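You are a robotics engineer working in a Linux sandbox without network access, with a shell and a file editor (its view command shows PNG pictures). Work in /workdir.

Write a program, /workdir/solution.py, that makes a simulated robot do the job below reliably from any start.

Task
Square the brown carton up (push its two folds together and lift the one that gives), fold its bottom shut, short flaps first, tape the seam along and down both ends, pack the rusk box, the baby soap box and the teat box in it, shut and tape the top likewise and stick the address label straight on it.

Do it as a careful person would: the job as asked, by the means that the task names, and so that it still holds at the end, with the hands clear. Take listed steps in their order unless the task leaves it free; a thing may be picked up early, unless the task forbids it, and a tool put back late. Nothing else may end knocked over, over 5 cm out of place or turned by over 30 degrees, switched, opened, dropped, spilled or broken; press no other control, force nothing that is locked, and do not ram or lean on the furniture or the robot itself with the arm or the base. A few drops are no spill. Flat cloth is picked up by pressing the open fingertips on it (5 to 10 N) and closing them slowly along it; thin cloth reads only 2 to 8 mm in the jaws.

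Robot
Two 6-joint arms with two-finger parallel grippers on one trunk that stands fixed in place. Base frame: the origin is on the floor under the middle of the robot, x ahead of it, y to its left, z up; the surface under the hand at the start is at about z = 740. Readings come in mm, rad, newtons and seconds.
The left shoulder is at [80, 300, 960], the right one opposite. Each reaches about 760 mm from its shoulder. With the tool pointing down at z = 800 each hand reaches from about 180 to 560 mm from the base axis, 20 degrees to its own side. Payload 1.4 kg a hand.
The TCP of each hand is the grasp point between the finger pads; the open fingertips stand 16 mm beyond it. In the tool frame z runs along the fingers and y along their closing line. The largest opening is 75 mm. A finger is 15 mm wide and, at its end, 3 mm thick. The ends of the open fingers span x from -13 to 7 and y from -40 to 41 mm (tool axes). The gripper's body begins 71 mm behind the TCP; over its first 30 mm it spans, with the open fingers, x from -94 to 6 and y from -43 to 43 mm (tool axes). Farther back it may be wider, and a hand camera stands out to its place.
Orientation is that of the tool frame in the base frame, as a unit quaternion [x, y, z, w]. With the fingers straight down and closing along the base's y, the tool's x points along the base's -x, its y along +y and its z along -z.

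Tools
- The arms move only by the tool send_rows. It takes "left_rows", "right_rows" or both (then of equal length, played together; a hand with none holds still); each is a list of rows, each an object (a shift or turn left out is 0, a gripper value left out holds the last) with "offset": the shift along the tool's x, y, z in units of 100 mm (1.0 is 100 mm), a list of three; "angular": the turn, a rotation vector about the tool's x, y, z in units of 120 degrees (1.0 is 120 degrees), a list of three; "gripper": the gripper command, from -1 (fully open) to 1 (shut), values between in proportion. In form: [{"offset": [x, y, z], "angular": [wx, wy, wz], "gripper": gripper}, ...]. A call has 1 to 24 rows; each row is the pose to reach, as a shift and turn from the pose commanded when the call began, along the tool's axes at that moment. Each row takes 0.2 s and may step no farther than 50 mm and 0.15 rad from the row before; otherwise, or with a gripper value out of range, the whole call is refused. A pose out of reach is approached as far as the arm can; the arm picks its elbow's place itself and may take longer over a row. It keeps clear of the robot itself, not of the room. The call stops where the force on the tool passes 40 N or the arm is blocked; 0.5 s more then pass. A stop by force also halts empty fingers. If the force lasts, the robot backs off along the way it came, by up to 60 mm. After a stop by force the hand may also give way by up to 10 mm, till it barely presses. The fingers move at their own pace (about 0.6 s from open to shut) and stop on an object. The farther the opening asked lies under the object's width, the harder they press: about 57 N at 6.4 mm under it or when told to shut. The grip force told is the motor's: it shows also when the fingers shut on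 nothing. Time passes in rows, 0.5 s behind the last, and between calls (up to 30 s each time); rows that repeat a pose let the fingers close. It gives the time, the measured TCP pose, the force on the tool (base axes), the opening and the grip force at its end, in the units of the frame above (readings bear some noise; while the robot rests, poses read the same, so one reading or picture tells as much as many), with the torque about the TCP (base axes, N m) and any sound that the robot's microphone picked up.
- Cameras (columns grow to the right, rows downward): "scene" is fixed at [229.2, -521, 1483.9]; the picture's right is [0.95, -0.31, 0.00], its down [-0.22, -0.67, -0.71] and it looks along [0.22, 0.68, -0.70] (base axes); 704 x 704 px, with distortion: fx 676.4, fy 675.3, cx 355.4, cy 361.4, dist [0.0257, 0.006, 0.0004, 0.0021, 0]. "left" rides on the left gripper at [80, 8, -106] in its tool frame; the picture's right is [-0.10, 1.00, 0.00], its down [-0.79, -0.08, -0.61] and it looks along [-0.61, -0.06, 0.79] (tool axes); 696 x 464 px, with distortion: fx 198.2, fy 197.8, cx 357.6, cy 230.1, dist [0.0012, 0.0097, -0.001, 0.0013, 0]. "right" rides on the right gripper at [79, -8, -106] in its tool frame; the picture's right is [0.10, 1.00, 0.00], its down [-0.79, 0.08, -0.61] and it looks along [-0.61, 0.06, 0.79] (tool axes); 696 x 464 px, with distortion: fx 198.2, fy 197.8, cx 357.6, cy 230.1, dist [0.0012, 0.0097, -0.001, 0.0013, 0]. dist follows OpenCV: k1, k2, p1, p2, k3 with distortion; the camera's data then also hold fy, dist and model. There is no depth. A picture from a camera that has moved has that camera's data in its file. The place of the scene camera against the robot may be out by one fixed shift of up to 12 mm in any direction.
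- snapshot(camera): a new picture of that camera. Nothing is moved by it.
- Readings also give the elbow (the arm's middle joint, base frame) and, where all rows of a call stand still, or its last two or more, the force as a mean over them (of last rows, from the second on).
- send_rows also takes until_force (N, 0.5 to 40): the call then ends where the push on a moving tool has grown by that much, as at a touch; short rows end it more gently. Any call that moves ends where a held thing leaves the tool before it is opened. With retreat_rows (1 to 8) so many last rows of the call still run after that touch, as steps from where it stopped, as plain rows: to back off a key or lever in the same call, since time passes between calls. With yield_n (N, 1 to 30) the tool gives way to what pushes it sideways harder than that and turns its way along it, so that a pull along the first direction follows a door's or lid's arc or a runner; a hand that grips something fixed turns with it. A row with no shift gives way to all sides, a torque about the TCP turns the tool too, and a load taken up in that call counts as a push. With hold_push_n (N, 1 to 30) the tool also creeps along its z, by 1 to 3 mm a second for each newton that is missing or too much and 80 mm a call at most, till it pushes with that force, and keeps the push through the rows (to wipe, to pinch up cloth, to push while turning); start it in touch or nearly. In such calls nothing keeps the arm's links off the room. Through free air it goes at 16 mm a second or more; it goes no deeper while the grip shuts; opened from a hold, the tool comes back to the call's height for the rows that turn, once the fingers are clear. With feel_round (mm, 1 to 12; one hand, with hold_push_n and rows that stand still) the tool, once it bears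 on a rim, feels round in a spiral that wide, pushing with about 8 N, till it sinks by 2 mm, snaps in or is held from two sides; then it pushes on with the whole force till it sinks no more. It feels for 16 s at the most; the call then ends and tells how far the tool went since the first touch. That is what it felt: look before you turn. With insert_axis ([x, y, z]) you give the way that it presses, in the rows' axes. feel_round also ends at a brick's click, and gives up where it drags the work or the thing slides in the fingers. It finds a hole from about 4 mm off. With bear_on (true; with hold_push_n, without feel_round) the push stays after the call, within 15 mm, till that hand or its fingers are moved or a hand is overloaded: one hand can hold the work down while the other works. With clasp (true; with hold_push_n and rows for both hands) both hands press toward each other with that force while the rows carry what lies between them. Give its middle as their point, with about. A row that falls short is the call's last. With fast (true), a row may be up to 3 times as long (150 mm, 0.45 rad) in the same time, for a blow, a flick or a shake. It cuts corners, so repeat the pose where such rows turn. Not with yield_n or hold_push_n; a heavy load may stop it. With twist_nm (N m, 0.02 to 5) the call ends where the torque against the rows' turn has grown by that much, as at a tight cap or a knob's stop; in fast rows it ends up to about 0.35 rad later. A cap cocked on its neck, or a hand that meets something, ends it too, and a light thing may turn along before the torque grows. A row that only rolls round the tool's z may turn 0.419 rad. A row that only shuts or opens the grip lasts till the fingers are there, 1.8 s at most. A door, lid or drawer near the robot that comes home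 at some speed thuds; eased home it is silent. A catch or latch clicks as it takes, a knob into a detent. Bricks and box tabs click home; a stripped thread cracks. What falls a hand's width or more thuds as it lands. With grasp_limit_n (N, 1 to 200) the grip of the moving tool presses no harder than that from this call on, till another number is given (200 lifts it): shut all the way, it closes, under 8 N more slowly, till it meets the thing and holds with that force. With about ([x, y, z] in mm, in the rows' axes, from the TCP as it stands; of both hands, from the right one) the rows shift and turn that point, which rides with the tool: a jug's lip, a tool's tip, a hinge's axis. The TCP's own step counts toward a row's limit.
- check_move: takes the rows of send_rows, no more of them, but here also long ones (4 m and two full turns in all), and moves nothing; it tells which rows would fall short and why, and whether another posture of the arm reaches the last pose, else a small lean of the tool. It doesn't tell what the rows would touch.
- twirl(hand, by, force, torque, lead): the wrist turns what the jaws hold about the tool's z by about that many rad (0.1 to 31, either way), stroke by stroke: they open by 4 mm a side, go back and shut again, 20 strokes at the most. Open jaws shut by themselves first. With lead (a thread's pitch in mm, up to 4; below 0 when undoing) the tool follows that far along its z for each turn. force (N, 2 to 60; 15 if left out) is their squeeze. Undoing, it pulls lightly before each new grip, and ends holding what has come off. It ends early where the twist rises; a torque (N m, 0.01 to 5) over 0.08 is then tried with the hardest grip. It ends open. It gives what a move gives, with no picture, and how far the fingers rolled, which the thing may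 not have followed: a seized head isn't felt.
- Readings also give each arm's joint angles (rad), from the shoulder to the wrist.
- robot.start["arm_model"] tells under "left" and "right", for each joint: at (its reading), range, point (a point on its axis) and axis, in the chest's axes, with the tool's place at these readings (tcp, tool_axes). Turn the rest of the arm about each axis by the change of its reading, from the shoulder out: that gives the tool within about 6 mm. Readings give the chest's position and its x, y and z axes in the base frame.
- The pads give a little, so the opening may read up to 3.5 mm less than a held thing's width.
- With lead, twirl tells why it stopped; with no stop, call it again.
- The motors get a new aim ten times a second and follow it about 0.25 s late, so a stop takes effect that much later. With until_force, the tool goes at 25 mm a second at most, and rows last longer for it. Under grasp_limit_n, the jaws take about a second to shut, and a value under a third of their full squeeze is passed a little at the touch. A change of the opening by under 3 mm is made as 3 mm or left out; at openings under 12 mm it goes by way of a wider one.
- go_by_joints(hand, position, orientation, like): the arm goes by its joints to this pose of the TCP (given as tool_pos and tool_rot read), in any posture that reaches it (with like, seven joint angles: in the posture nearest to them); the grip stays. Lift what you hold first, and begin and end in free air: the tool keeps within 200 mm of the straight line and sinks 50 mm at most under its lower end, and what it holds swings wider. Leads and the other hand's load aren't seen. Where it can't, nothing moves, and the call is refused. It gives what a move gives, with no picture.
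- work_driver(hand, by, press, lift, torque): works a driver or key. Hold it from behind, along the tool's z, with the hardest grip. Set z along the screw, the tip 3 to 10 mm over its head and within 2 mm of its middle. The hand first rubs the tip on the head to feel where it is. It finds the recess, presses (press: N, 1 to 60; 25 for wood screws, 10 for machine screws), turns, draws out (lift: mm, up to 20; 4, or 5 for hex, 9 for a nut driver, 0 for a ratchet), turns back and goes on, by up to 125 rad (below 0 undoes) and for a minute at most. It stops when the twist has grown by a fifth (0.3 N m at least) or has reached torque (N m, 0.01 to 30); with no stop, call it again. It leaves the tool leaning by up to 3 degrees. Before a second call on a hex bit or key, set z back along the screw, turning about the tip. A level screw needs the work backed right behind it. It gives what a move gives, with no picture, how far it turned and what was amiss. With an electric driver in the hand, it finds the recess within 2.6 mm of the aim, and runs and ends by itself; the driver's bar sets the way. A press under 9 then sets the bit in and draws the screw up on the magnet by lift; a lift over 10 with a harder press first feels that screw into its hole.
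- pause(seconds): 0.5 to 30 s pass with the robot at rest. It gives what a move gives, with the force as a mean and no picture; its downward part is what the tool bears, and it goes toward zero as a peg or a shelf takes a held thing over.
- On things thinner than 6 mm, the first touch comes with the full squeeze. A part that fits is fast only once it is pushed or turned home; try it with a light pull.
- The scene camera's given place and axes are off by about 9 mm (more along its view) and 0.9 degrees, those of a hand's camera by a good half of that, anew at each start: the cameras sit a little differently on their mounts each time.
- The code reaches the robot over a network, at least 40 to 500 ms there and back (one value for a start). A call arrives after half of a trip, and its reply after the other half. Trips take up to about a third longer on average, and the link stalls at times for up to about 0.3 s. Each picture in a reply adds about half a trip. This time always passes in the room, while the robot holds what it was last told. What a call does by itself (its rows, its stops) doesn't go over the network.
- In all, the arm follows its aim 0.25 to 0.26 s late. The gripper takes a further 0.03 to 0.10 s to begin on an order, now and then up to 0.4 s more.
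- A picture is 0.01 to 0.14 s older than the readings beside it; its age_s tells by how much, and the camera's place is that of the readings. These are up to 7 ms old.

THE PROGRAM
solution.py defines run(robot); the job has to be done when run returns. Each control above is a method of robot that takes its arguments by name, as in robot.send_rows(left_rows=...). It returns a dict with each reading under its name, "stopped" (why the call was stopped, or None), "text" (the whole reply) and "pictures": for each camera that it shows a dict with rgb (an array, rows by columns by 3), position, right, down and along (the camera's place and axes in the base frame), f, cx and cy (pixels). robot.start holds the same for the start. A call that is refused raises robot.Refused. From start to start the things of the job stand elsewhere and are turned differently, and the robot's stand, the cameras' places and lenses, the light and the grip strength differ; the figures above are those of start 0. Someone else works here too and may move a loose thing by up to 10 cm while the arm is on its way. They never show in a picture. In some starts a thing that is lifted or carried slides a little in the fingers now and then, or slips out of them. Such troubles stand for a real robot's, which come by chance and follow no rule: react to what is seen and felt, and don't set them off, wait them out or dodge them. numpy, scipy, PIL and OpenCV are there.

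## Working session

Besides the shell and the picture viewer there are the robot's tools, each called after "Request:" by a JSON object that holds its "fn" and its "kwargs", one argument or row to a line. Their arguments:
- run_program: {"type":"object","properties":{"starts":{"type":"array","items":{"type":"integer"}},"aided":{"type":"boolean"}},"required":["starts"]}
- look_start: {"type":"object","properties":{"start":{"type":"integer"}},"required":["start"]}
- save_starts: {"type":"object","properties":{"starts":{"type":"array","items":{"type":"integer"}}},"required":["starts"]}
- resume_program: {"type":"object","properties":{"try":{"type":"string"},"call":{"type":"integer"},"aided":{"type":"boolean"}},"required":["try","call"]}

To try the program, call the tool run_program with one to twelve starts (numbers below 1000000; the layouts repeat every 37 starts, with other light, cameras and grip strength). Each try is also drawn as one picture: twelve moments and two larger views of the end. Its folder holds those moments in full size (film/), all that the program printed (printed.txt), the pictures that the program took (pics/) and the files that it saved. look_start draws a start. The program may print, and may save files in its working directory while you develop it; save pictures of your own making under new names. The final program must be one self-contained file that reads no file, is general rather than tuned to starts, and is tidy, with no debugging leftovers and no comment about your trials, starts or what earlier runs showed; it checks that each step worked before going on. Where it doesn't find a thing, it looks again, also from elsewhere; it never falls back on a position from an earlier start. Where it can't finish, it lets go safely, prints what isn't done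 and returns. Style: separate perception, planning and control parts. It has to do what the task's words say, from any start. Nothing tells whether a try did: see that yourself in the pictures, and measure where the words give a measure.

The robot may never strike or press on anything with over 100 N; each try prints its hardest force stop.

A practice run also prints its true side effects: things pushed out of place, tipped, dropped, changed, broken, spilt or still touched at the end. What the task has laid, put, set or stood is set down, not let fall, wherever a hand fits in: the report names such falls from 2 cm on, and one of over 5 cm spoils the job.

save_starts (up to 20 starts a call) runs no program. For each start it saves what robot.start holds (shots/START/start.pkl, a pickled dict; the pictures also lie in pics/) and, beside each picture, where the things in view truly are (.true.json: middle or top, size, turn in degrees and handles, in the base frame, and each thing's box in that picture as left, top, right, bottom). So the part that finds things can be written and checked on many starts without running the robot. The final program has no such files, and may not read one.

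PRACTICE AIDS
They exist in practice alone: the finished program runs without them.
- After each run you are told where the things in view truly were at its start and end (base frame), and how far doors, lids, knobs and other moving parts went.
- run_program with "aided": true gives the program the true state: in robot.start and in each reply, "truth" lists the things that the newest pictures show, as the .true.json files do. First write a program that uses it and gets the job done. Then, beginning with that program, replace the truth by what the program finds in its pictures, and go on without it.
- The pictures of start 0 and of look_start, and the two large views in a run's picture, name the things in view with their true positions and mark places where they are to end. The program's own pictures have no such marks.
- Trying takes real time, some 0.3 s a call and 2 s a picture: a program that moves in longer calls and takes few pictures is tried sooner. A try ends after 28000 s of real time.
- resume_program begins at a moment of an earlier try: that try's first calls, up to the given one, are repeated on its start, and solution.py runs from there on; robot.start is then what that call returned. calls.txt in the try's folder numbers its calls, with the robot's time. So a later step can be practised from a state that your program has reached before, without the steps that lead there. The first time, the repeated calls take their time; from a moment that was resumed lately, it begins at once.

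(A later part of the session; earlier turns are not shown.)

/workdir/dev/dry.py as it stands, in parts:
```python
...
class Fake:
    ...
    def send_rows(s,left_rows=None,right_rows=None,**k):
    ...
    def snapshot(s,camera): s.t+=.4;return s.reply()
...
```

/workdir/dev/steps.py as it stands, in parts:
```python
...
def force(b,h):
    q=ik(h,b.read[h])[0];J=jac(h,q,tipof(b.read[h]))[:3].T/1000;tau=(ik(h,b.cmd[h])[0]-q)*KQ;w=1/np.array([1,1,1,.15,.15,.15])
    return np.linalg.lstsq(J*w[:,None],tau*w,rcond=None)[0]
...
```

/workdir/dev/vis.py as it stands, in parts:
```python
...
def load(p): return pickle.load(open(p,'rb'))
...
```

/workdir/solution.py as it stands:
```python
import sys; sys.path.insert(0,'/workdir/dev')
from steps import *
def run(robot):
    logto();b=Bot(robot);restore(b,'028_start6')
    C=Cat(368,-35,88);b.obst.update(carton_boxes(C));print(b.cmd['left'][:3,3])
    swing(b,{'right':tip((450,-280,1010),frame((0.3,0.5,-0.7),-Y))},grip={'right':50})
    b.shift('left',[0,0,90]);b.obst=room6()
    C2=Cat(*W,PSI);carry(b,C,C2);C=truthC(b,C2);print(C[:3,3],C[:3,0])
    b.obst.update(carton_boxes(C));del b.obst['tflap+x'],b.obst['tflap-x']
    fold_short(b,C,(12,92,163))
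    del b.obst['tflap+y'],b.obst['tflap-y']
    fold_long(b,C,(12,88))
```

View /workdir/m.png

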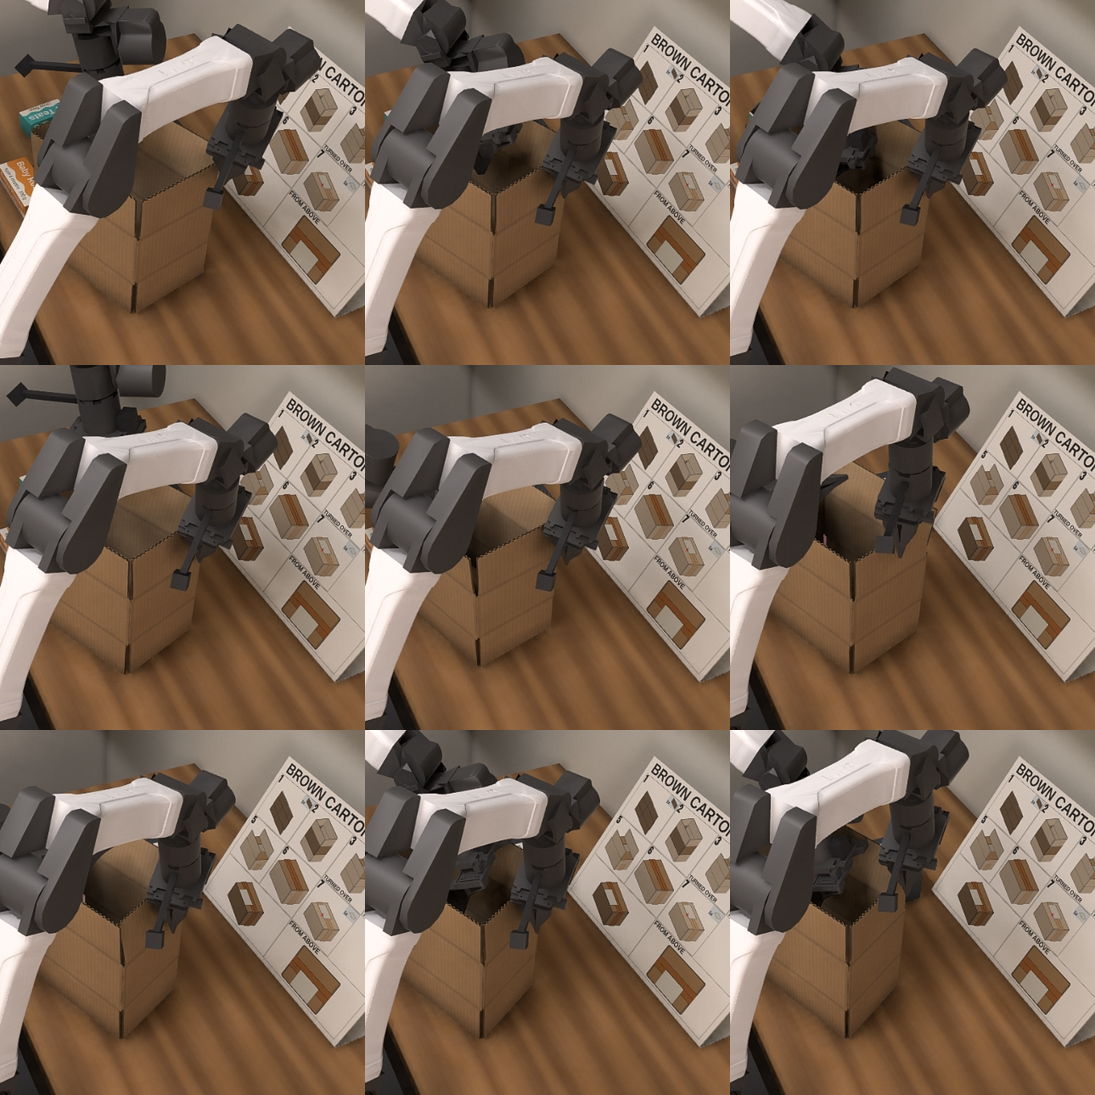

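```bash
mkdir -p /workdir/src; cd /workdir/src
cat > a_geometry.py <<'E'
"""Sets up, packs, tapes and labels a carton with two arms.

The parts, in order: geometry, arm model, room model and path planning,
control, perception, the steps of the job.  Lengths are in mm, forces in N
and angles in degrees, but joint angles in rad.  Poses are 4 x 4 matrices.
"""
import cv2
import numpy as np
from scipy.spatial.distance import cdist
from scipy.spatial.transform import Rotation


class Trouble(Exception):
    """A step could not be done or did not have its effect."""


# ---------------------------------------------------------------- geometry

X, Y, Z = np.eye(3)
FINGERTIP = np.array([0.0, 0.0, 16.0])


def unit(v):
    v = np.asarray(v, float)
    return v / np.linalg.norm(v, axis=-1, keepdims=True)


def sind(deg):
    return np.sin(np.radians(deg))


def cosd(deg):
    return np.cos(np.radians(deg))


def wrap(deg, period=360):
    return (deg + period / 2) % period - period / 2


def heading(v):
    return np.degrees(np.arctan2(v[1], v[0]))


def toward(deg):
    return np.array([cosd(deg), sind(deg), 0.0])


def rot(axis, deg):
    return Rotation.from_rotvec(unit(axis) * np.radians(deg)).as_matrix()


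def rotvec(R):
    return Rotation.from_matrix(R).as_rotvec()


def frame(z, x):
    """The rotation with this z axis and its x axis as near to x as can be."""
    z = unit(z)
    x = unit(np.asarray(x, float) - np.dot(x, z) * z)
    return np.column_stack([x, np.cross(z, x), z])


def pose(p, R=np.eye(3)):
    T = np.eye(4)
    T[:3, :3], T[:3, 3] = R, p
    return T


def inv(T):
    return pose(-T[:3, :3].T @ T[:3, 3], T[:3, :3].T)


def app(T, p):
    return np.asarray(p, float) @ T[:3, :3].T + T[:3, 3]


def moved(T, shift):
    return pose(shift) @ T


def raised(T, height):
    return moved(T, Z * height)


def backed(T, length):
    return T @ pose(-Z * length)


def between(A, B, f):
    turn = Rotation.from_rotvec(rotvec(A[:3, :3].T @ B[:3, :3]) * f).as_matrix()
    return pose(A[:3, 3] + f * (B[:3, 3] - A[:3, 3]), A[:3, :3] @ turn)


def gap(A, B):
    """How far two poses lie apart, in mm and rad."""
    return np.linalg.norm(A[:3, 3] - B[:3, 3]), np.linalg.norm(rotvec(A[:3, :3].T @ B[:3, :3]))


def put(point, R, at=FINGERTIP):
    """The tool pose with rotation R that brings the tool's point 'at' to 'point'."""
    return pose(np.asarray(point, float) - R @ np.asarray(at, float), R)


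def tip_of(T):
    return app(T, FINGERTIP)


def down(yaw=0.0):
    """Fingers straight down, the hand camera on the side opposite to yaw."""
    return frame(-Z, -toward(yaw))


def aimed(tilt, yaw, roll=0.0):
    """Fingers tilted from straight down toward yaw, then rolled about themselves."""
    z = -Z * cosd(tilt) + toward(yaw) * sind(tilt)
    return rot(z, roll) @ frame(z, -toward(yaw) * cosd(tilt) - Z * sind(tilt))
E
cat > b_arm.py <<'E'
# --------------------------------------------------------------- arm model

HANDS = LEFT, RIGHT = "left", "right"
SIDE = {LEFT: 1, RIGHT: -1}
OTHER = {LEFT: RIGHT, RIGHT: LEFT}
UPPER_ARM, FOREARM, WRIST, HAND, HAND_OFFSET, SHOULDER_OFFSET = 264.0, 252.2, 74.0, 166.3, 44.0, 20.0
ELBOW_BEND = 0.2404
JOINT_LOW = np.array([-2.583, -1.536, ELBOW_BEND, -1.536, 0.035, -2.059])
JOINT_HIGH = np.array([3.019, 2.059, 3.054, 1.536, 3.107, 2.059])
JOINT_STIFFNESS = np.array([300, 300, 300, 14, 14.5, 12.0])     # N m per rad


def arm_base(hand):
    return np.array([60.0, 300.0 * SIDE[hand], 960.0])


def joints(hand, T):
    """Joint angles for a tool pose; beyond the reach the elbow reads under its limit."""
    side, x, z = SIDE[hand], T[:3, 0], T[:3, 2]
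    wrist = T[:3, 3] - HAND * z - HAND_OFFSET * x - arm_base(hand)
    azimuth = np.arctan2(wrist[1], wrist[0])
    out = np.array([np.cos(azimuth), np.sin(azimuth), 0.0])
    across = np.array([-out[1], out[0], 0.0])
    pitch = (np.arctan2(z @ out, z[2]) + 1.07) % (2 * np.pi) - 1.07
    link = np.sin(pitch) * out + np.cos(pitch) * Z
    span = wrist - WRIST * link - SHOULDER_OFFSET * out
    length = np.linalg.norm(span)
    elbow = np.arccos(np.clip((length ** 2 - UPPER_ARM ** 2 - FOREARM ** 2) / (2 * UPPER_ARM * FOREARM), -1, 1))
    shoulder = np.arctan2(span @ out, span[2]) - np.arctan2(FOREARM * np.sin(elbow), UPPER_ARM + FOREARM * np.cos(elbow))
    elbow += ELBOW_BEND - max(0.0, length - UPPER_ARM - FOREARM) / 100
    x0 = np.cross(across, link)
    roll = np.arctan2(x @ np.cross(z, x0), x @ x0)
    return np.array([-side * azimuth, shoulder, elbow, pitch - shoulder - elbow,
                     np.pi / 2 + side * np.arcsin(np.clip(z @ across, -1, 1)), -side * roll])


def chain(hand, q):
    """Tool poses, joint axes and points on these axes for rows of joint angles."""
    q, side = np.asarray(q, float)[..., None], SIDE[hand]
    azimuth, yaw, roll = -side * q[..., 0, :], side * (q[..., 4, :] - np.pi / 2), -side * q[..., 5, :]
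    out = np.cos(azimuth) * X + np.sin(azimuth) * Y
    across = np.cos(azimuth) * Y - np.sin(azimuth) * X
    upper, fore, link = (np.sin(a) * out + np.cos(a) * Z for a in (
        q[..., 1, :], q[..., 1, :] + q[..., 2, :] - ELBOW_BEND, q[..., 1:4, :].sum(-2)))
    base = arm_base(hand) + 0 * out
    shoulder = base + SHOULDER_OFFSET * out
    elbow = shoulder + UPPER_ARM * upper
    wrist = elbow + FOREARM * fore
    hub = wrist + WRIST * link
    z = np.cos(yaw) * link + np.sin(yaw) * across
    x0 = np.cross(across, link)
    x = np.cos(roll) * x0 + np.sin(roll) * np.cross(z, x0)
    T = np.zeros(out.shape[:-1] + (4, 4))
    T[..., :3, :] = np.stack([x, np.cross(z, x), z, hub + HAND * z + HAND_OFFSET * x], -1)
    T[..., 3, 3] = 1
    axes = np.stack([0 * out - side * Z, across, across, across, -side * x0, -side * z], -2)
    return T, axes, np.stack([base, shoulder, elbow, wrist, hub, hub], -2)


def tool_pose(hand, q):
    return chain(hand, q)[0]


def leeway(hand, T):
    """The least room (rad) that a joint has left in this pose; below 0 it is out of reach."""
    q = joints(hand, T)
    return min((q - JOINT_LOW).min(), (JOINT_HIGH - q).min())


def jacobian(hand, q, point):
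    """Metres that a point of the tool moves for each rad of each joint (6 x 3)."""
    _, axes, points = chain(hand, q)
    return np.cross(axes, np.asarray(point, float) - points) / 1000


def wind_up(hand, q, loads):
    """How far the joints' aims must lie beyond q for the tool to exert loads [(force, point)]."""
    return sum((jacobian(hand, q, p) @ np.asarray(f, float) for f, p in loads), np.zeros(6)) / JOINT_STIFFNESS


def hand_balls(opening):
    """The hand as rows of x, y, z and radius in the tool frame."""
    balls = []
    for z, thick, x0 in ((15, 1.5, -8), (5, 3.5, -13), (-10, 6.5, -20), (-25, 12, -33), (-40, 18, -52), (-55, 24, -78)):
        for x in np.linspace(x0, 7, 2 if z > -20 else 4):
            balls += [(x, side * (opening / 2 + y), z, 0) for side in (-1, 1) for y in (0, thick)]
    balls += [(x, y, z, 0) for z in (-71, -101) for x in np.linspace(-94, 6, 5) for y in np.linspace(-50, 50, 5)]
    balls += [(-44, 0, z, 35) for z in (-120, -145, -170)] + [(x, 0, x / 6 - 125, 6) for x in (10, 35, 60)]
    return np.array(balls + [(-95, 0, -166, 33), (84, 0, -112, 20)], float)


def arm_balls(hand, q, tool_balls):
    """Centres (rows of q x balls x 3) and radii of the balls that cover a hand and its arm."""
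    T, _, points = chain(hand, np.atleast_2d(q))
    centres = [tool_balls[:, :3] @ T[:, :3, :3].transpose(0, 2, 1) + T[:, None, :3, 3]]
    radii = [tool_balls[:, 3]]
    for joint, radius, parts in ((1, 45, np.linspace(0.4, 1, 5)), (2, 40, np.linspace(0, 1, 8)), (3, 40, np.linspace(0, 1, 3))):
        a, b = points[:, None, joint], points[:, None, joint + 1]
        centres.append(a + (b - a) * parts[:, None])
        radii.append(np.full(len(parts), radius))
    return np.concatenate(centres, 1), np.concatenate(radii)
E
cat > c_room.py <<'E'
# -------------------------------------------- room model and path planning

TABLE = 740.0
HALF_LENGTH, HALF_WIDTH, HALF_HEIGHT, CARD, FLAP = 110.0, 75.0, 50.5, 3.5, 76.0
SIDES = {"near short": -X, "far short": X, "near long": -Y, "far long": Y}


def block(T, size):
    return T, np.asarray(size, float) / 2


def flap_frame(C, side, deg, end=1):
    """A flap's frame: x along its hinge, y to its free edge, z out of its outer face."""
    n = SIDES[side]
    half, inset = (HALF_LENGTH, CARD) if n[0] else (HALF_WIDTH, 0)
    y, z = end * Z * cosd(deg) - n * sind(deg), n * cosd(deg) + end * Z * sind(deg)
    return C @ pose(n * (half + CARD / 2) + Z * end * (HALF_HEIGHT - inset), frame(z, np.cross(y, z)))


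class Carton:
    """The erected carton: x along its length, z out of the end that is being worked on."""

    def __init__(self, T, other_end_open):
        self.pose = T
        self.flaps = dict.fromkeys(SIDES, 0.0)
        self.other_end_open = other_end_open

    def blocks(self):
        below = FLAP if self.other_end_open else CARD
        size = 2 * np.array([HALF_LENGTH + CARD, HALF_WIDTH + CARD, HALF_HEIGHT]) + Z * below
        parts = {"carton": block(self.pose @ pose(-Z * below / 2), size)}
        for side, deg in self.flaps.items():
            width = 2 * (HALF_WIDTH if SIDES[side][0] else HALF_LENGTH)
            parts[side] = block(flap_frame(self.pose, side, deg) @ pose(Y * FLAP / 2), (width, FLAP, CARD))
        return parts


class Room:
    """What stands in the arms' way, as blocks (pose, half size) by name."""

    def __init__(self):
        self.things = {"table": block(pose((500, 0, TABLE - 50)), (2000, 2000, 100)),
                       "stand": block(pose((0, 0, 820)), (260, 800, 160))}
        self.carton = None

    def blocks(self):
        return {**self.things, **(self.carton.blocks() if self.carton else {})}


class Clearance:
    """Distances of one arm, with what it holds, from each block and from the other arm."""

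    def __init__(self, hand, tool_balls, blocks, other_arm):
        self.hand, self.tool_balls, self.other_arm = hand, tool_balls, other_arm
        self.names = [*blocks, "other arm"]
        frames = np.array([inv(T) for T, _ in blocks.values()], np.float32)
        self.axes = frames[:, :3, :3].reshape(-1, 3).T
        self.origins = frames[:, :3, 3].ravel()
        self.halves = np.array([half for _, half in blocks.values()], np.float32).ravel()

    def __call__(self, q):
        centres, radii = arm_balls(self.hand, q, self.tool_balls)
        flat = centres.reshape(-1, 3)
        beyond = np.abs(flat.astype(np.float32) @ self.axes + self.origins) - self.halves
        a, b, c = beyond[:, 0::3], beyond[:, 1::3], beyond[:, 2::3]
        inside = np.minimum(np.maximum(np.maximum(a, b), c), 0)
        to_blocks = np.sqrt(np.maximum(a, 0) ** 2 + np.maximum(b, 0) ** 2 + np.maximum(c, 0) ** 2) + inside
        to_arm = (cdist(flat, self.other_arm[0][0]) - self.other_arm[1]).min(1) - 10
        return (np.c_[to_blocks, to_arm].reshape(len(centres), len(radii), -1) - radii[:, None]).min(1)


JOINT_WEIGHT = np.array([450, 450, 380, 240, 180, 110.0])       # mm of motion per rad


def plan_path(clearance, start, goal, keep=22.0, tries=500):
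    """Joint waypoints from start to goal that keep 'keep' mm from everything, less near the ends."""
    ends = np.array([start, goal])
    at_ends = clearance(ends) - 1.5

    def length(a, b):
        return np.linalg.norm((a - b) * JOINT_WEIGHT, axis=-1)

    def free(a, b):
        line = np.linspace(a, b, int(length(a, b) / 18) + 2)
        need = np.minimum(keep, (at_ends[:, None] + 0.12 * length(line, ends[:, None])[..., None]).min(0))
        return all((clearance(line[i::4]) >= need[i::4]).all() for i in range(min(4, len(line))))

    if free(start, goal):
        return [start, goal]
    random = np.random.default_rng(0)
    trees = [[[start]], [[goal]]]
    for i in range(tries):
        grown, met = trees[i % 2], trees[1 - i % 2]
        aim = start + (goal - start) * random.random() + random.normal(size=6) * (60 + i / 2) / JOINT_WEIGHT
        aim = np.clip(aim, JOINT_LOW + 0.12, JOINT_HIGH - 0.08)
        branch = min(grown, key=lambda path: length(path[-1], aim))
        step = branch[-1] + (aim - branch[-1]) * min(1, random.uniform(40, 200) / length(branch[-1], aim))
        if not free(branch[-1], step):
            continue
        grown.append(branch + [step])
        nearest = min(met, key=lambda path: length(path[-1], step))
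        if free(step, nearest[-1]):
            path = grown[-1] + nearest[::-1]
            return shortened(path[::-1] if i % 2 else path, free)
    raise Trouble(f"no free way for the {clearance.hand} arm")


def shortened(path, free):
    kept, i = [path[0]], 0
    while i < len(path) - 1:
        i = next(j for j in range(len(path) - 1, i, -1) if j == i + 1 or free(path[i], path[j]))
        kept.append(path[i])
    return kept
E
cat > d_control.py <<'E'
# ----------------------------------------------------------------- control

MOST_WIND_UP = np.array([6, 6, 5, 2.2, 2.2, 1.0]) / JOINT_STIFFNESS


class Arms:
    """Moves both arms by poses in the base frame and keeps their readings."""

    def __init__(self, robot, room):
        self.robot, self.room = robot, room
        self.read, self.opening, self.force, self.heard = {}, {}, {}, []
        self.take(robot.start)
        self.aim = dict(self.read)
        self.bias = {hand: np.zeros(6) for hand in HANDS}
        self.load = {hand: np.zeros((0, 4)) for hand in HANDS}

    def take(self, reply):
        for hand in HANDS:
            if hand + "_tool_pos" in reply:
                self.read[hand] = pose(reply[hand + "_tool_pos"], Rotation.from_quat(reply[hand + "_tool_rot"]).as_matrix())
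                self.opening[hand] = reply[hand + "_width"]
                self.force[hand] = np.array(reply[hand + "_contact_force"])
        self.heard += [line for line in reply.get("text", "").split("\n") if line.startswith("heard")]
        return reply

    def rows(self, hand, path, opening):
        rows = []
        for T in path:
            step = inv(self.aim[hand]) @ T
            rows.append({"offset": (step[:3, 3] / 100).tolist(), "angular": (rotvec(step[:3, :3]) / np.radians(120)).tolist()})
            if opening is not None:
                rows[-1]["gripper"] = float(np.clip(1 - opening / 37.5, -1, 1))
        return rows

    def play(self, paths, jaws=None, **options):
        """Sends each hand through its poses, one row each."""
        count = max(map(len, paths.values()))
        paths = {hand: list(path) + [path[-1]] * (count - len(path)) for hand, path in paths.items()}
        for hand, path in paths.items():
            if min(leeway(hand, T) for T in path) < 0:
                raise Trouble(f"out of the {hand} arm's reach")
        for i in range(0, count, 24):
            rows = {hand + "_rows": self.rows(hand, path[i:i + 24], (jaws or {}).get(hand)) for hand, path in paths.items()}
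            reply = self.take(self.robot.send_rows(**rows, **options))
            for hand, path in paths.items():
                self.aim[hand] = self.read[hand] if reply["stopped"] else path[i:i + 24][-1]
            if reply["stopped"]:
                raise Trouble(reply["stopped"])

    def lines(self, goals, step=25, turn=0.12, jaws=None, **options):
        """Straight moves of one hand or both through their lists of poses."""
        goals = {hand: [self.aim[hand]] + (way if isinstance(way, list) else [way]) for hand, way in goals.items()}
        paths = {hand: [] for hand in goals}
        for i in range(1, max(map(len, goals.values()))):
            legs = {hand: (way[min(i, len(way)) - 1], way[min(i, len(way) - 1)]) for hand, way in goals.items()}
            count = 1 + int(max(max(np.divide(gap(*leg), (step, turn))) for leg in legs.values()))
            for hand, leg in legs.items():
                paths[hand] += [between(*leg, (k + 1) / count) for k in range(count)]
        self.play(paths, jaws, **options)

    def line(self, hand, way, jaws=None, **options):
        self.lines({hand: way}, jaws={hand: jaws}, **options)

    def grip(self, hand, opening, **options):
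        self.play({hand: [self.aim[hand]]}, {hand: opening}, **options)

    def clearance(self, hand, opening=0, ignore=()):
        other = OTHER[hand]
        balls = {h: np.vstack([hand_balls(max(self.opening[h], opening * (h == hand))), self.load[h]]) for h in HANDS}
        blocks = {name: b for name, b in self.room.blocks().items() if name not in ignore}
        return Clearance(hand, balls[hand], blocks, arm_balls(other, joints(other, self.read[other]), balls[other]))

    def travel(self, hand, T, jaws=None, step=40, turn=0.14):
        """Takes a hand to a pose through free air, round whatever is in the way."""
        if leeway(hand, T) < 0:
            raise Trouble(f"out of the {hand} arm's reach")
        way = plan_path(self.clearance(hand, jaws or 0), joints(hand, self.aim[hand]), joints(hand, T))
        path = []
        for a, b in zip(way, way[1:]):
            probe = tool_pose(hand, np.linspace(a, b, 11))
            count = 1 + int(10 * max(max(np.divide(gap(A, B), (step, turn))) for A, B in zip(probe, probe[1:])))
            path += [*tool_pose(hand, np.linspace(a, b, count + 1)), tool_pose(hand, b)][1:]
        self.bias[hand] = np.zeros(6)
        self.play({hand: path[:-1]}, {hand: jaws})

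    def leaning(self, hand, T, loads=()):
        """The aim that puts the soft arm at T while it exerts the loads."""
        q = joints(hand, T)
        if leeway(hand, T) < 0:
            raise Trouble(f"out of the {hand} arm's reach")
        return tool_pose(hand, q + np.clip(wind_up(hand, q, loads) + self.bias[hand], -MOST_WIND_UP, MOST_WIND_UP))

    def servo(self, goals, loads=None, gain=0.7, step=6, turn=0.06, jaws=None):
        """One move to the goals under the expected loads; the error left is made up for in the next."""
        self.lines({hand: self.leaning(hand, T, (loads or {}).get(hand, ())) for hand, T in goals.items()}, step, turn, jaws)
        for hand, T in goals.items():
            error = joints(hand, T) - joints(hand, self.read[hand])
            self.bias[hand] = np.clip(self.bias[hand] + gain * error, -MOST_WIND_UP, MOST_WIND_UP)

    def push(self, hand):
        """The force that the fingertips exert, reckoned from how far the joints trail their aims."""
        q = joints(hand, self.read[hand])
        weight = 1 / np.array([1, 1, 1, 0.15, 0.15, 0.15])
        torque = (joints(hand, self.aim[hand]) - q) * JOINT_STIFFNESS
        return np.linalg.lstsq(jacobian(hand, q, tip_of(self.read[hand])) * weight[:, None], torque * weight, rcond=None)[0]

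    def picture(self, camera):
        return self.take(self.robot.snapshot(camera=camera))["pictures"][camera]
E
cd /workdir; grep -n "text" runs/039_start6/log.txt | head -3; cat runs/040_start6/*.py 2>/dev/null | head -60; ls runs/040_start6; python3 -c "
import numpy as np;print(1.9113-np.pi/2-np.arctan2(25.2,250.95))"
```

```text
import sys; sys.path.insert(0,'/workdir/dev')
from bot import *
def run(robot):
    logto();b=Bot(robot);restore(b,'039_start6')
    C=pose((328,-73.5,866.5),rot(Z,-88));u=C[:3,1];t=-C[:3,0]
    b.held['right']=np.c_[app(inv(GRIP),gun_balls()[:,:3]),gun_balls()[:,3]]
    E=np.array([-1,0,11.])
    def g(x,z,beta,F=(0,0,0)): return guncmd(app(C,(x,0,z))+E,beta,u,np.array(F,float))
    b.go('right',[g(-175,0,-25),g(-175,110,-25)],step=15);gunlog(b,'away');clog(b,'','s0')
    b.go('right',g(190,100,0))
    G2=pose((400,-440,769),rot(Z,-95))
    swing(b,{'right':up(G2@GRIP,200)})
    swing(b,{'left':hold(C,220,0,20,tilt=15)});b.snap('left','l0');clog(b,'','s1')
    b.go('left',hold(C,220,70,0,tilt=15));b.snap('left','l1')
calls.txt
cmds.pkl
data.pkl
film
film.png
l0.pkl
l0.png
l1.pkl
l1.png
log.txt
pics
printed.txt
s0.pkl
s0.png
s1.pkl
s1.png
solution.py
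0.24042077053051186
```

```bash
cd /workdir; tail -n +3 runs/038_start6/solution.py; tail -n +3 runs/039_start6/solution.py; cut -c1-200 runs/039_start6/log.txt | head -40; tail -n +3 runs/037_start6/solution.py
```

```text
def run(robot):
    logto();b=Bot(robot);restore(b,'037_start6')
    C=pose((327,-53.5,866.5),rot(Z,-89));u=C[:3,1];t=-C[:3,0]
    b.held['right']=np.c_[app(inv(GRIP),gun_balls()[:,:3]),gun_balls()[:,3]]
    E=np.array([-1,-5,13.])
    def g(x,z,beta,F=(0,0,0)): return guncmd(app(C,(x,0,z))+E,beta,u,np.array(F,float))
    b.go('right',g(125.5,8,20),step=6);gunlog(b,'touch');clog(b)
    b.go('right',g(125.5,8,20,5*t),step=3);gunlog(b,'press');clog(b,'','s0');b.pause(1)
    b.go('right',g(125.5,30,20,5*t+2*Z),step=4);gunlog(b,'up1');clog(b,'','s1')
    b.go('right',g(125.5,52,20,5*t+2*Z),step=4);gunlog(b,'up2');clog(b,'','s2')
    b.go('right',[g(122,63,15,3*t-3*Z),g(113,66,10,2*t-6*Z),g(95,66,5,2*t-6*Z)],step=4);gunlog(b,'over');clog(b,'','s3');b.snap('left','l0')
def run(robot):
    logto();b=Bot(robot);restore(b,'038_start6')
    C=pose((327,-53.5,866.5),rot(Z,-89));u=C[:3,1];t=-C[:3,0]
    b.held['right']=np.c_[app(inv(GRIP),gun_balls()[:,:3]),gun_balls()[:,3]]
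    E=np.array([-1,0,11.])
    def g(x,z,beta,F=(0,0,0)): return guncmd(app(C,(x,0,z))+E,beta,u,np.array(F,float))
    b.go('right',g(40,66,10,2*t-7*Z),step=8);gunlog(b,'top');clog(b)
    b.go('left',[hold(C,30,0,30),hold(C,60,0,90)],step=8);clog(b,'left off','s0')
    b.go('left',hold(C,200,0,90),step=25);swing(b,{'left':pose((350,540,880),rot(X,-35)@rot(Y,-20)@down(-50))});b.snap('left','l0')
    b.go('right',g(-40,66,-20,2*t-7*Z),step=8);gunlog(b,'top2');clog(b)
    b.go('right',g(-105,66,-55,2*t-7*Z),step=8);gunlog(b,'end');clog(b,'','s1')
    b.go('right',[g(-116,65,-58,1*t-5*Z),g(-124,58,-60,-3*Z),g(-125.5,45,-60,-t-2*Z)],step=4);gunlog(b,'corner');clog(b,'','s2');b.snap('left','l1')
    b.go('right',g(-125.5,5,-60,-t-2*Z),step=4);gunlog(b,'down');clog(b,'','s3');b.snap('left','l2')
    for be in (-45,-30,-15): b.go('right',g(-130,0,be,-2*Z),step=4,turn=.06);gunlog(b,f'cut{be}');clog(b)
    b.snap('left','l3')
[297] top roller [323.3 -88.6 942.7] nose [ -0.9  10.6 -56.3] axis [-57.3  -2.3   0.4] F [ 1.1 -3.5 -1.6] tq [ 3.9  0.9 -2.8] true-read [ 5.8 -4.1 -9.5] [ 5.  -2.3 -9.7] ['heard: rip', 'stops so far: 
[297]  Le[  9 -17  17] Re[ 1  0 10] bb=88 fb=90 ft=-4 lb=90 lt=1 lw=88 rt=-1 [250, -52, 866] y-89 t90
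[301] left off Le[ 1 -2  1] Re[ 1  1 10] bb=88 fb=90 ft=-4 lb=90 lw=88 rb=90 rt=-1 [250, -52, 866] y-89 t90
[313] top2 roller [324.1   1.5 941.7] nose [  0.9 -16.5 -54.9] axis [-57.2  -2.6  -0.2] F [ 0.5 -5.  -1.2] tq [ 0.5  0.1 -0.1] true-read [ 5.2 -4.1 -7.2] [ 5.5 -2.3 -9.1] ['heard: rip, rip, rip, rip',
[313]  Le[ 4 -2 -2] Re[-2 -1  1] bb=88 fb=90 ft=-4 lb=90 lt=1 lw=88 rb=90 [250, -52, 866] y-89 t90
[319] end roller [327.3  76.4 928.5] nose [  2.5 -42.2 -38.6] axis [-57.2  -2.9  -0.6] F [-1.2 -3.4 -2.2] tq [0.3 0.9 0.3] true-read [ 4.7 -3.6 -8.3] [  4.3  -2.1 -10. ] ['heard: rip, rip', 'stops so 
[319]  Le[ 4 -2 -2] Re[-2  0  1] bb=88 fb=90 ft=-4 lb=90 lt=1 lw=88 rb=90 [251, -52, 866] y-89 t90
[322] corner roller [321.9  74.6 920.7] nose [  0.7 -48.5 -30.5] axis [-57.3  -0.9   0.1] F [ 0.2 -3.6 -2.2] tq [-1.6  1.  -6.8] true-read [ 5.3 -4.  -7.5] [  4.6  -3.3 -10.1] ['stops so far: 1, the h
[322]  Le[ 4 -2 -2] Re[-1  1  0] bb=88 fb=90 ft=-4 lb=90 lt=1 lw=88 rb=90 [250, -56, 866] y-88 t90
[327] down roller [321.8  74.1 880.1] nose [  0.7 -48.7 -30.2] axis [-57.3  -0.8  -0. ] F [ 0.  -1.6 -1.1] tq [-0.2  1.  -5.2] true-read [ 5.6 -4.3 -7.3] [  4.8  -3.8 -10.2] ['stops so far: 1, the har
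[327]  Le[ 4 -2 -2] Re[-2  1 -1] bb=88 fb=90 ft=-4 lt=1 lw=88 rb=90 [250, -57, 866] y-88 t90
[331] cut-45 roller [323.4  80.6 873.8] nose [  1.  -39.7 -41.3] axis [-57.3  -1.2  -0.2] F [ 0.3  7.6 -5.5] tq [ 2.4  0.1 -1.1] true-read [ 3.5 -3.5 -9. ] [  2.3  -1.7 -11.7] ['stops so far: 1, the h
[331]  Le[ 4 -2 -2] Re[-1  1 -5] bb=88 fb=90 ft=-4 lt=1 lw=88 rb=90 [250, -58, 866] y-88 t90
[334] cut-30 roller [322.3  79.3 875.2] nose [  0.4 -27.9 -50. ] axis [-57.3  -1.    0.1] F [ 1.3  9.1 -6. ] tq [-1.  -0.2 -3.1] true-read [ 4.  -3.  -9.2] [  2.9  -1.4 -10.8] ['stops so far: 1, the h
[334]  Le[ 4 -2 -2] Re[-1  0 -4] bb=88 fb=90 ft=-4 lt=1 lw=88 rb=90 [250, -58, 866] y-88 t90
[338] cut-15 roller [321.8  78.9 876.4] nose [  0.2 -14.6 -55.4] axis [-57.3  -1.3   0.2] F [ 1.7  6.6 -3.5] tq [-2.5  0.4 -2.8] true-read [ 4.5 -2.4 -8.7] [  3.2  -0.7 -10. ] ['heard: snap', 'stops s
[338]  Le[ 4 -2 -2] Re[-2  2 -4] bb=88 fb=90 ft=-4 lt=1 lw=88 rb=90 [251, -74, 866] y-88 t90
def run(robot):
    logto();b=Bot(robot);restore(b,'036_start6')
    C=pose((342.5,-58,866.5),rot(Z,-83));u=C[:3,1];t=-C[:3,0]
    b.held['right']=np.c_[app(inv(GRIP),gun_balls()[:,:3]),gun_balls()[:,3]]
    b.go('right',guncmd(app(C,(170,0,40)),0,u))
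    b.go('left',hold(C,10,0,80),grip=30,step=10);clog(b,'up','s0')
    if not DRY: C=pose((np.array(b.truth['left wall']['centre'])+b.truth['right wall']['centre'])/2,rot(Z,b.truth['brown carton']['yaw']));u=C[:3,1]
    b.go('left',hold(C,30,-2,72),grip=75);b.go('left',hold(C,30,-2,25,6),step=6);clog(b,'land')
    b.go('left',hold(C,30,0,0,10),grip=60,step=5);clog(b,'hold','s1')
    b.go('right',guncmd(app(C,(150,0,5)),15,u));gunlog(b,'near');b.snap('right','r0');b.snap('left','l0')
```

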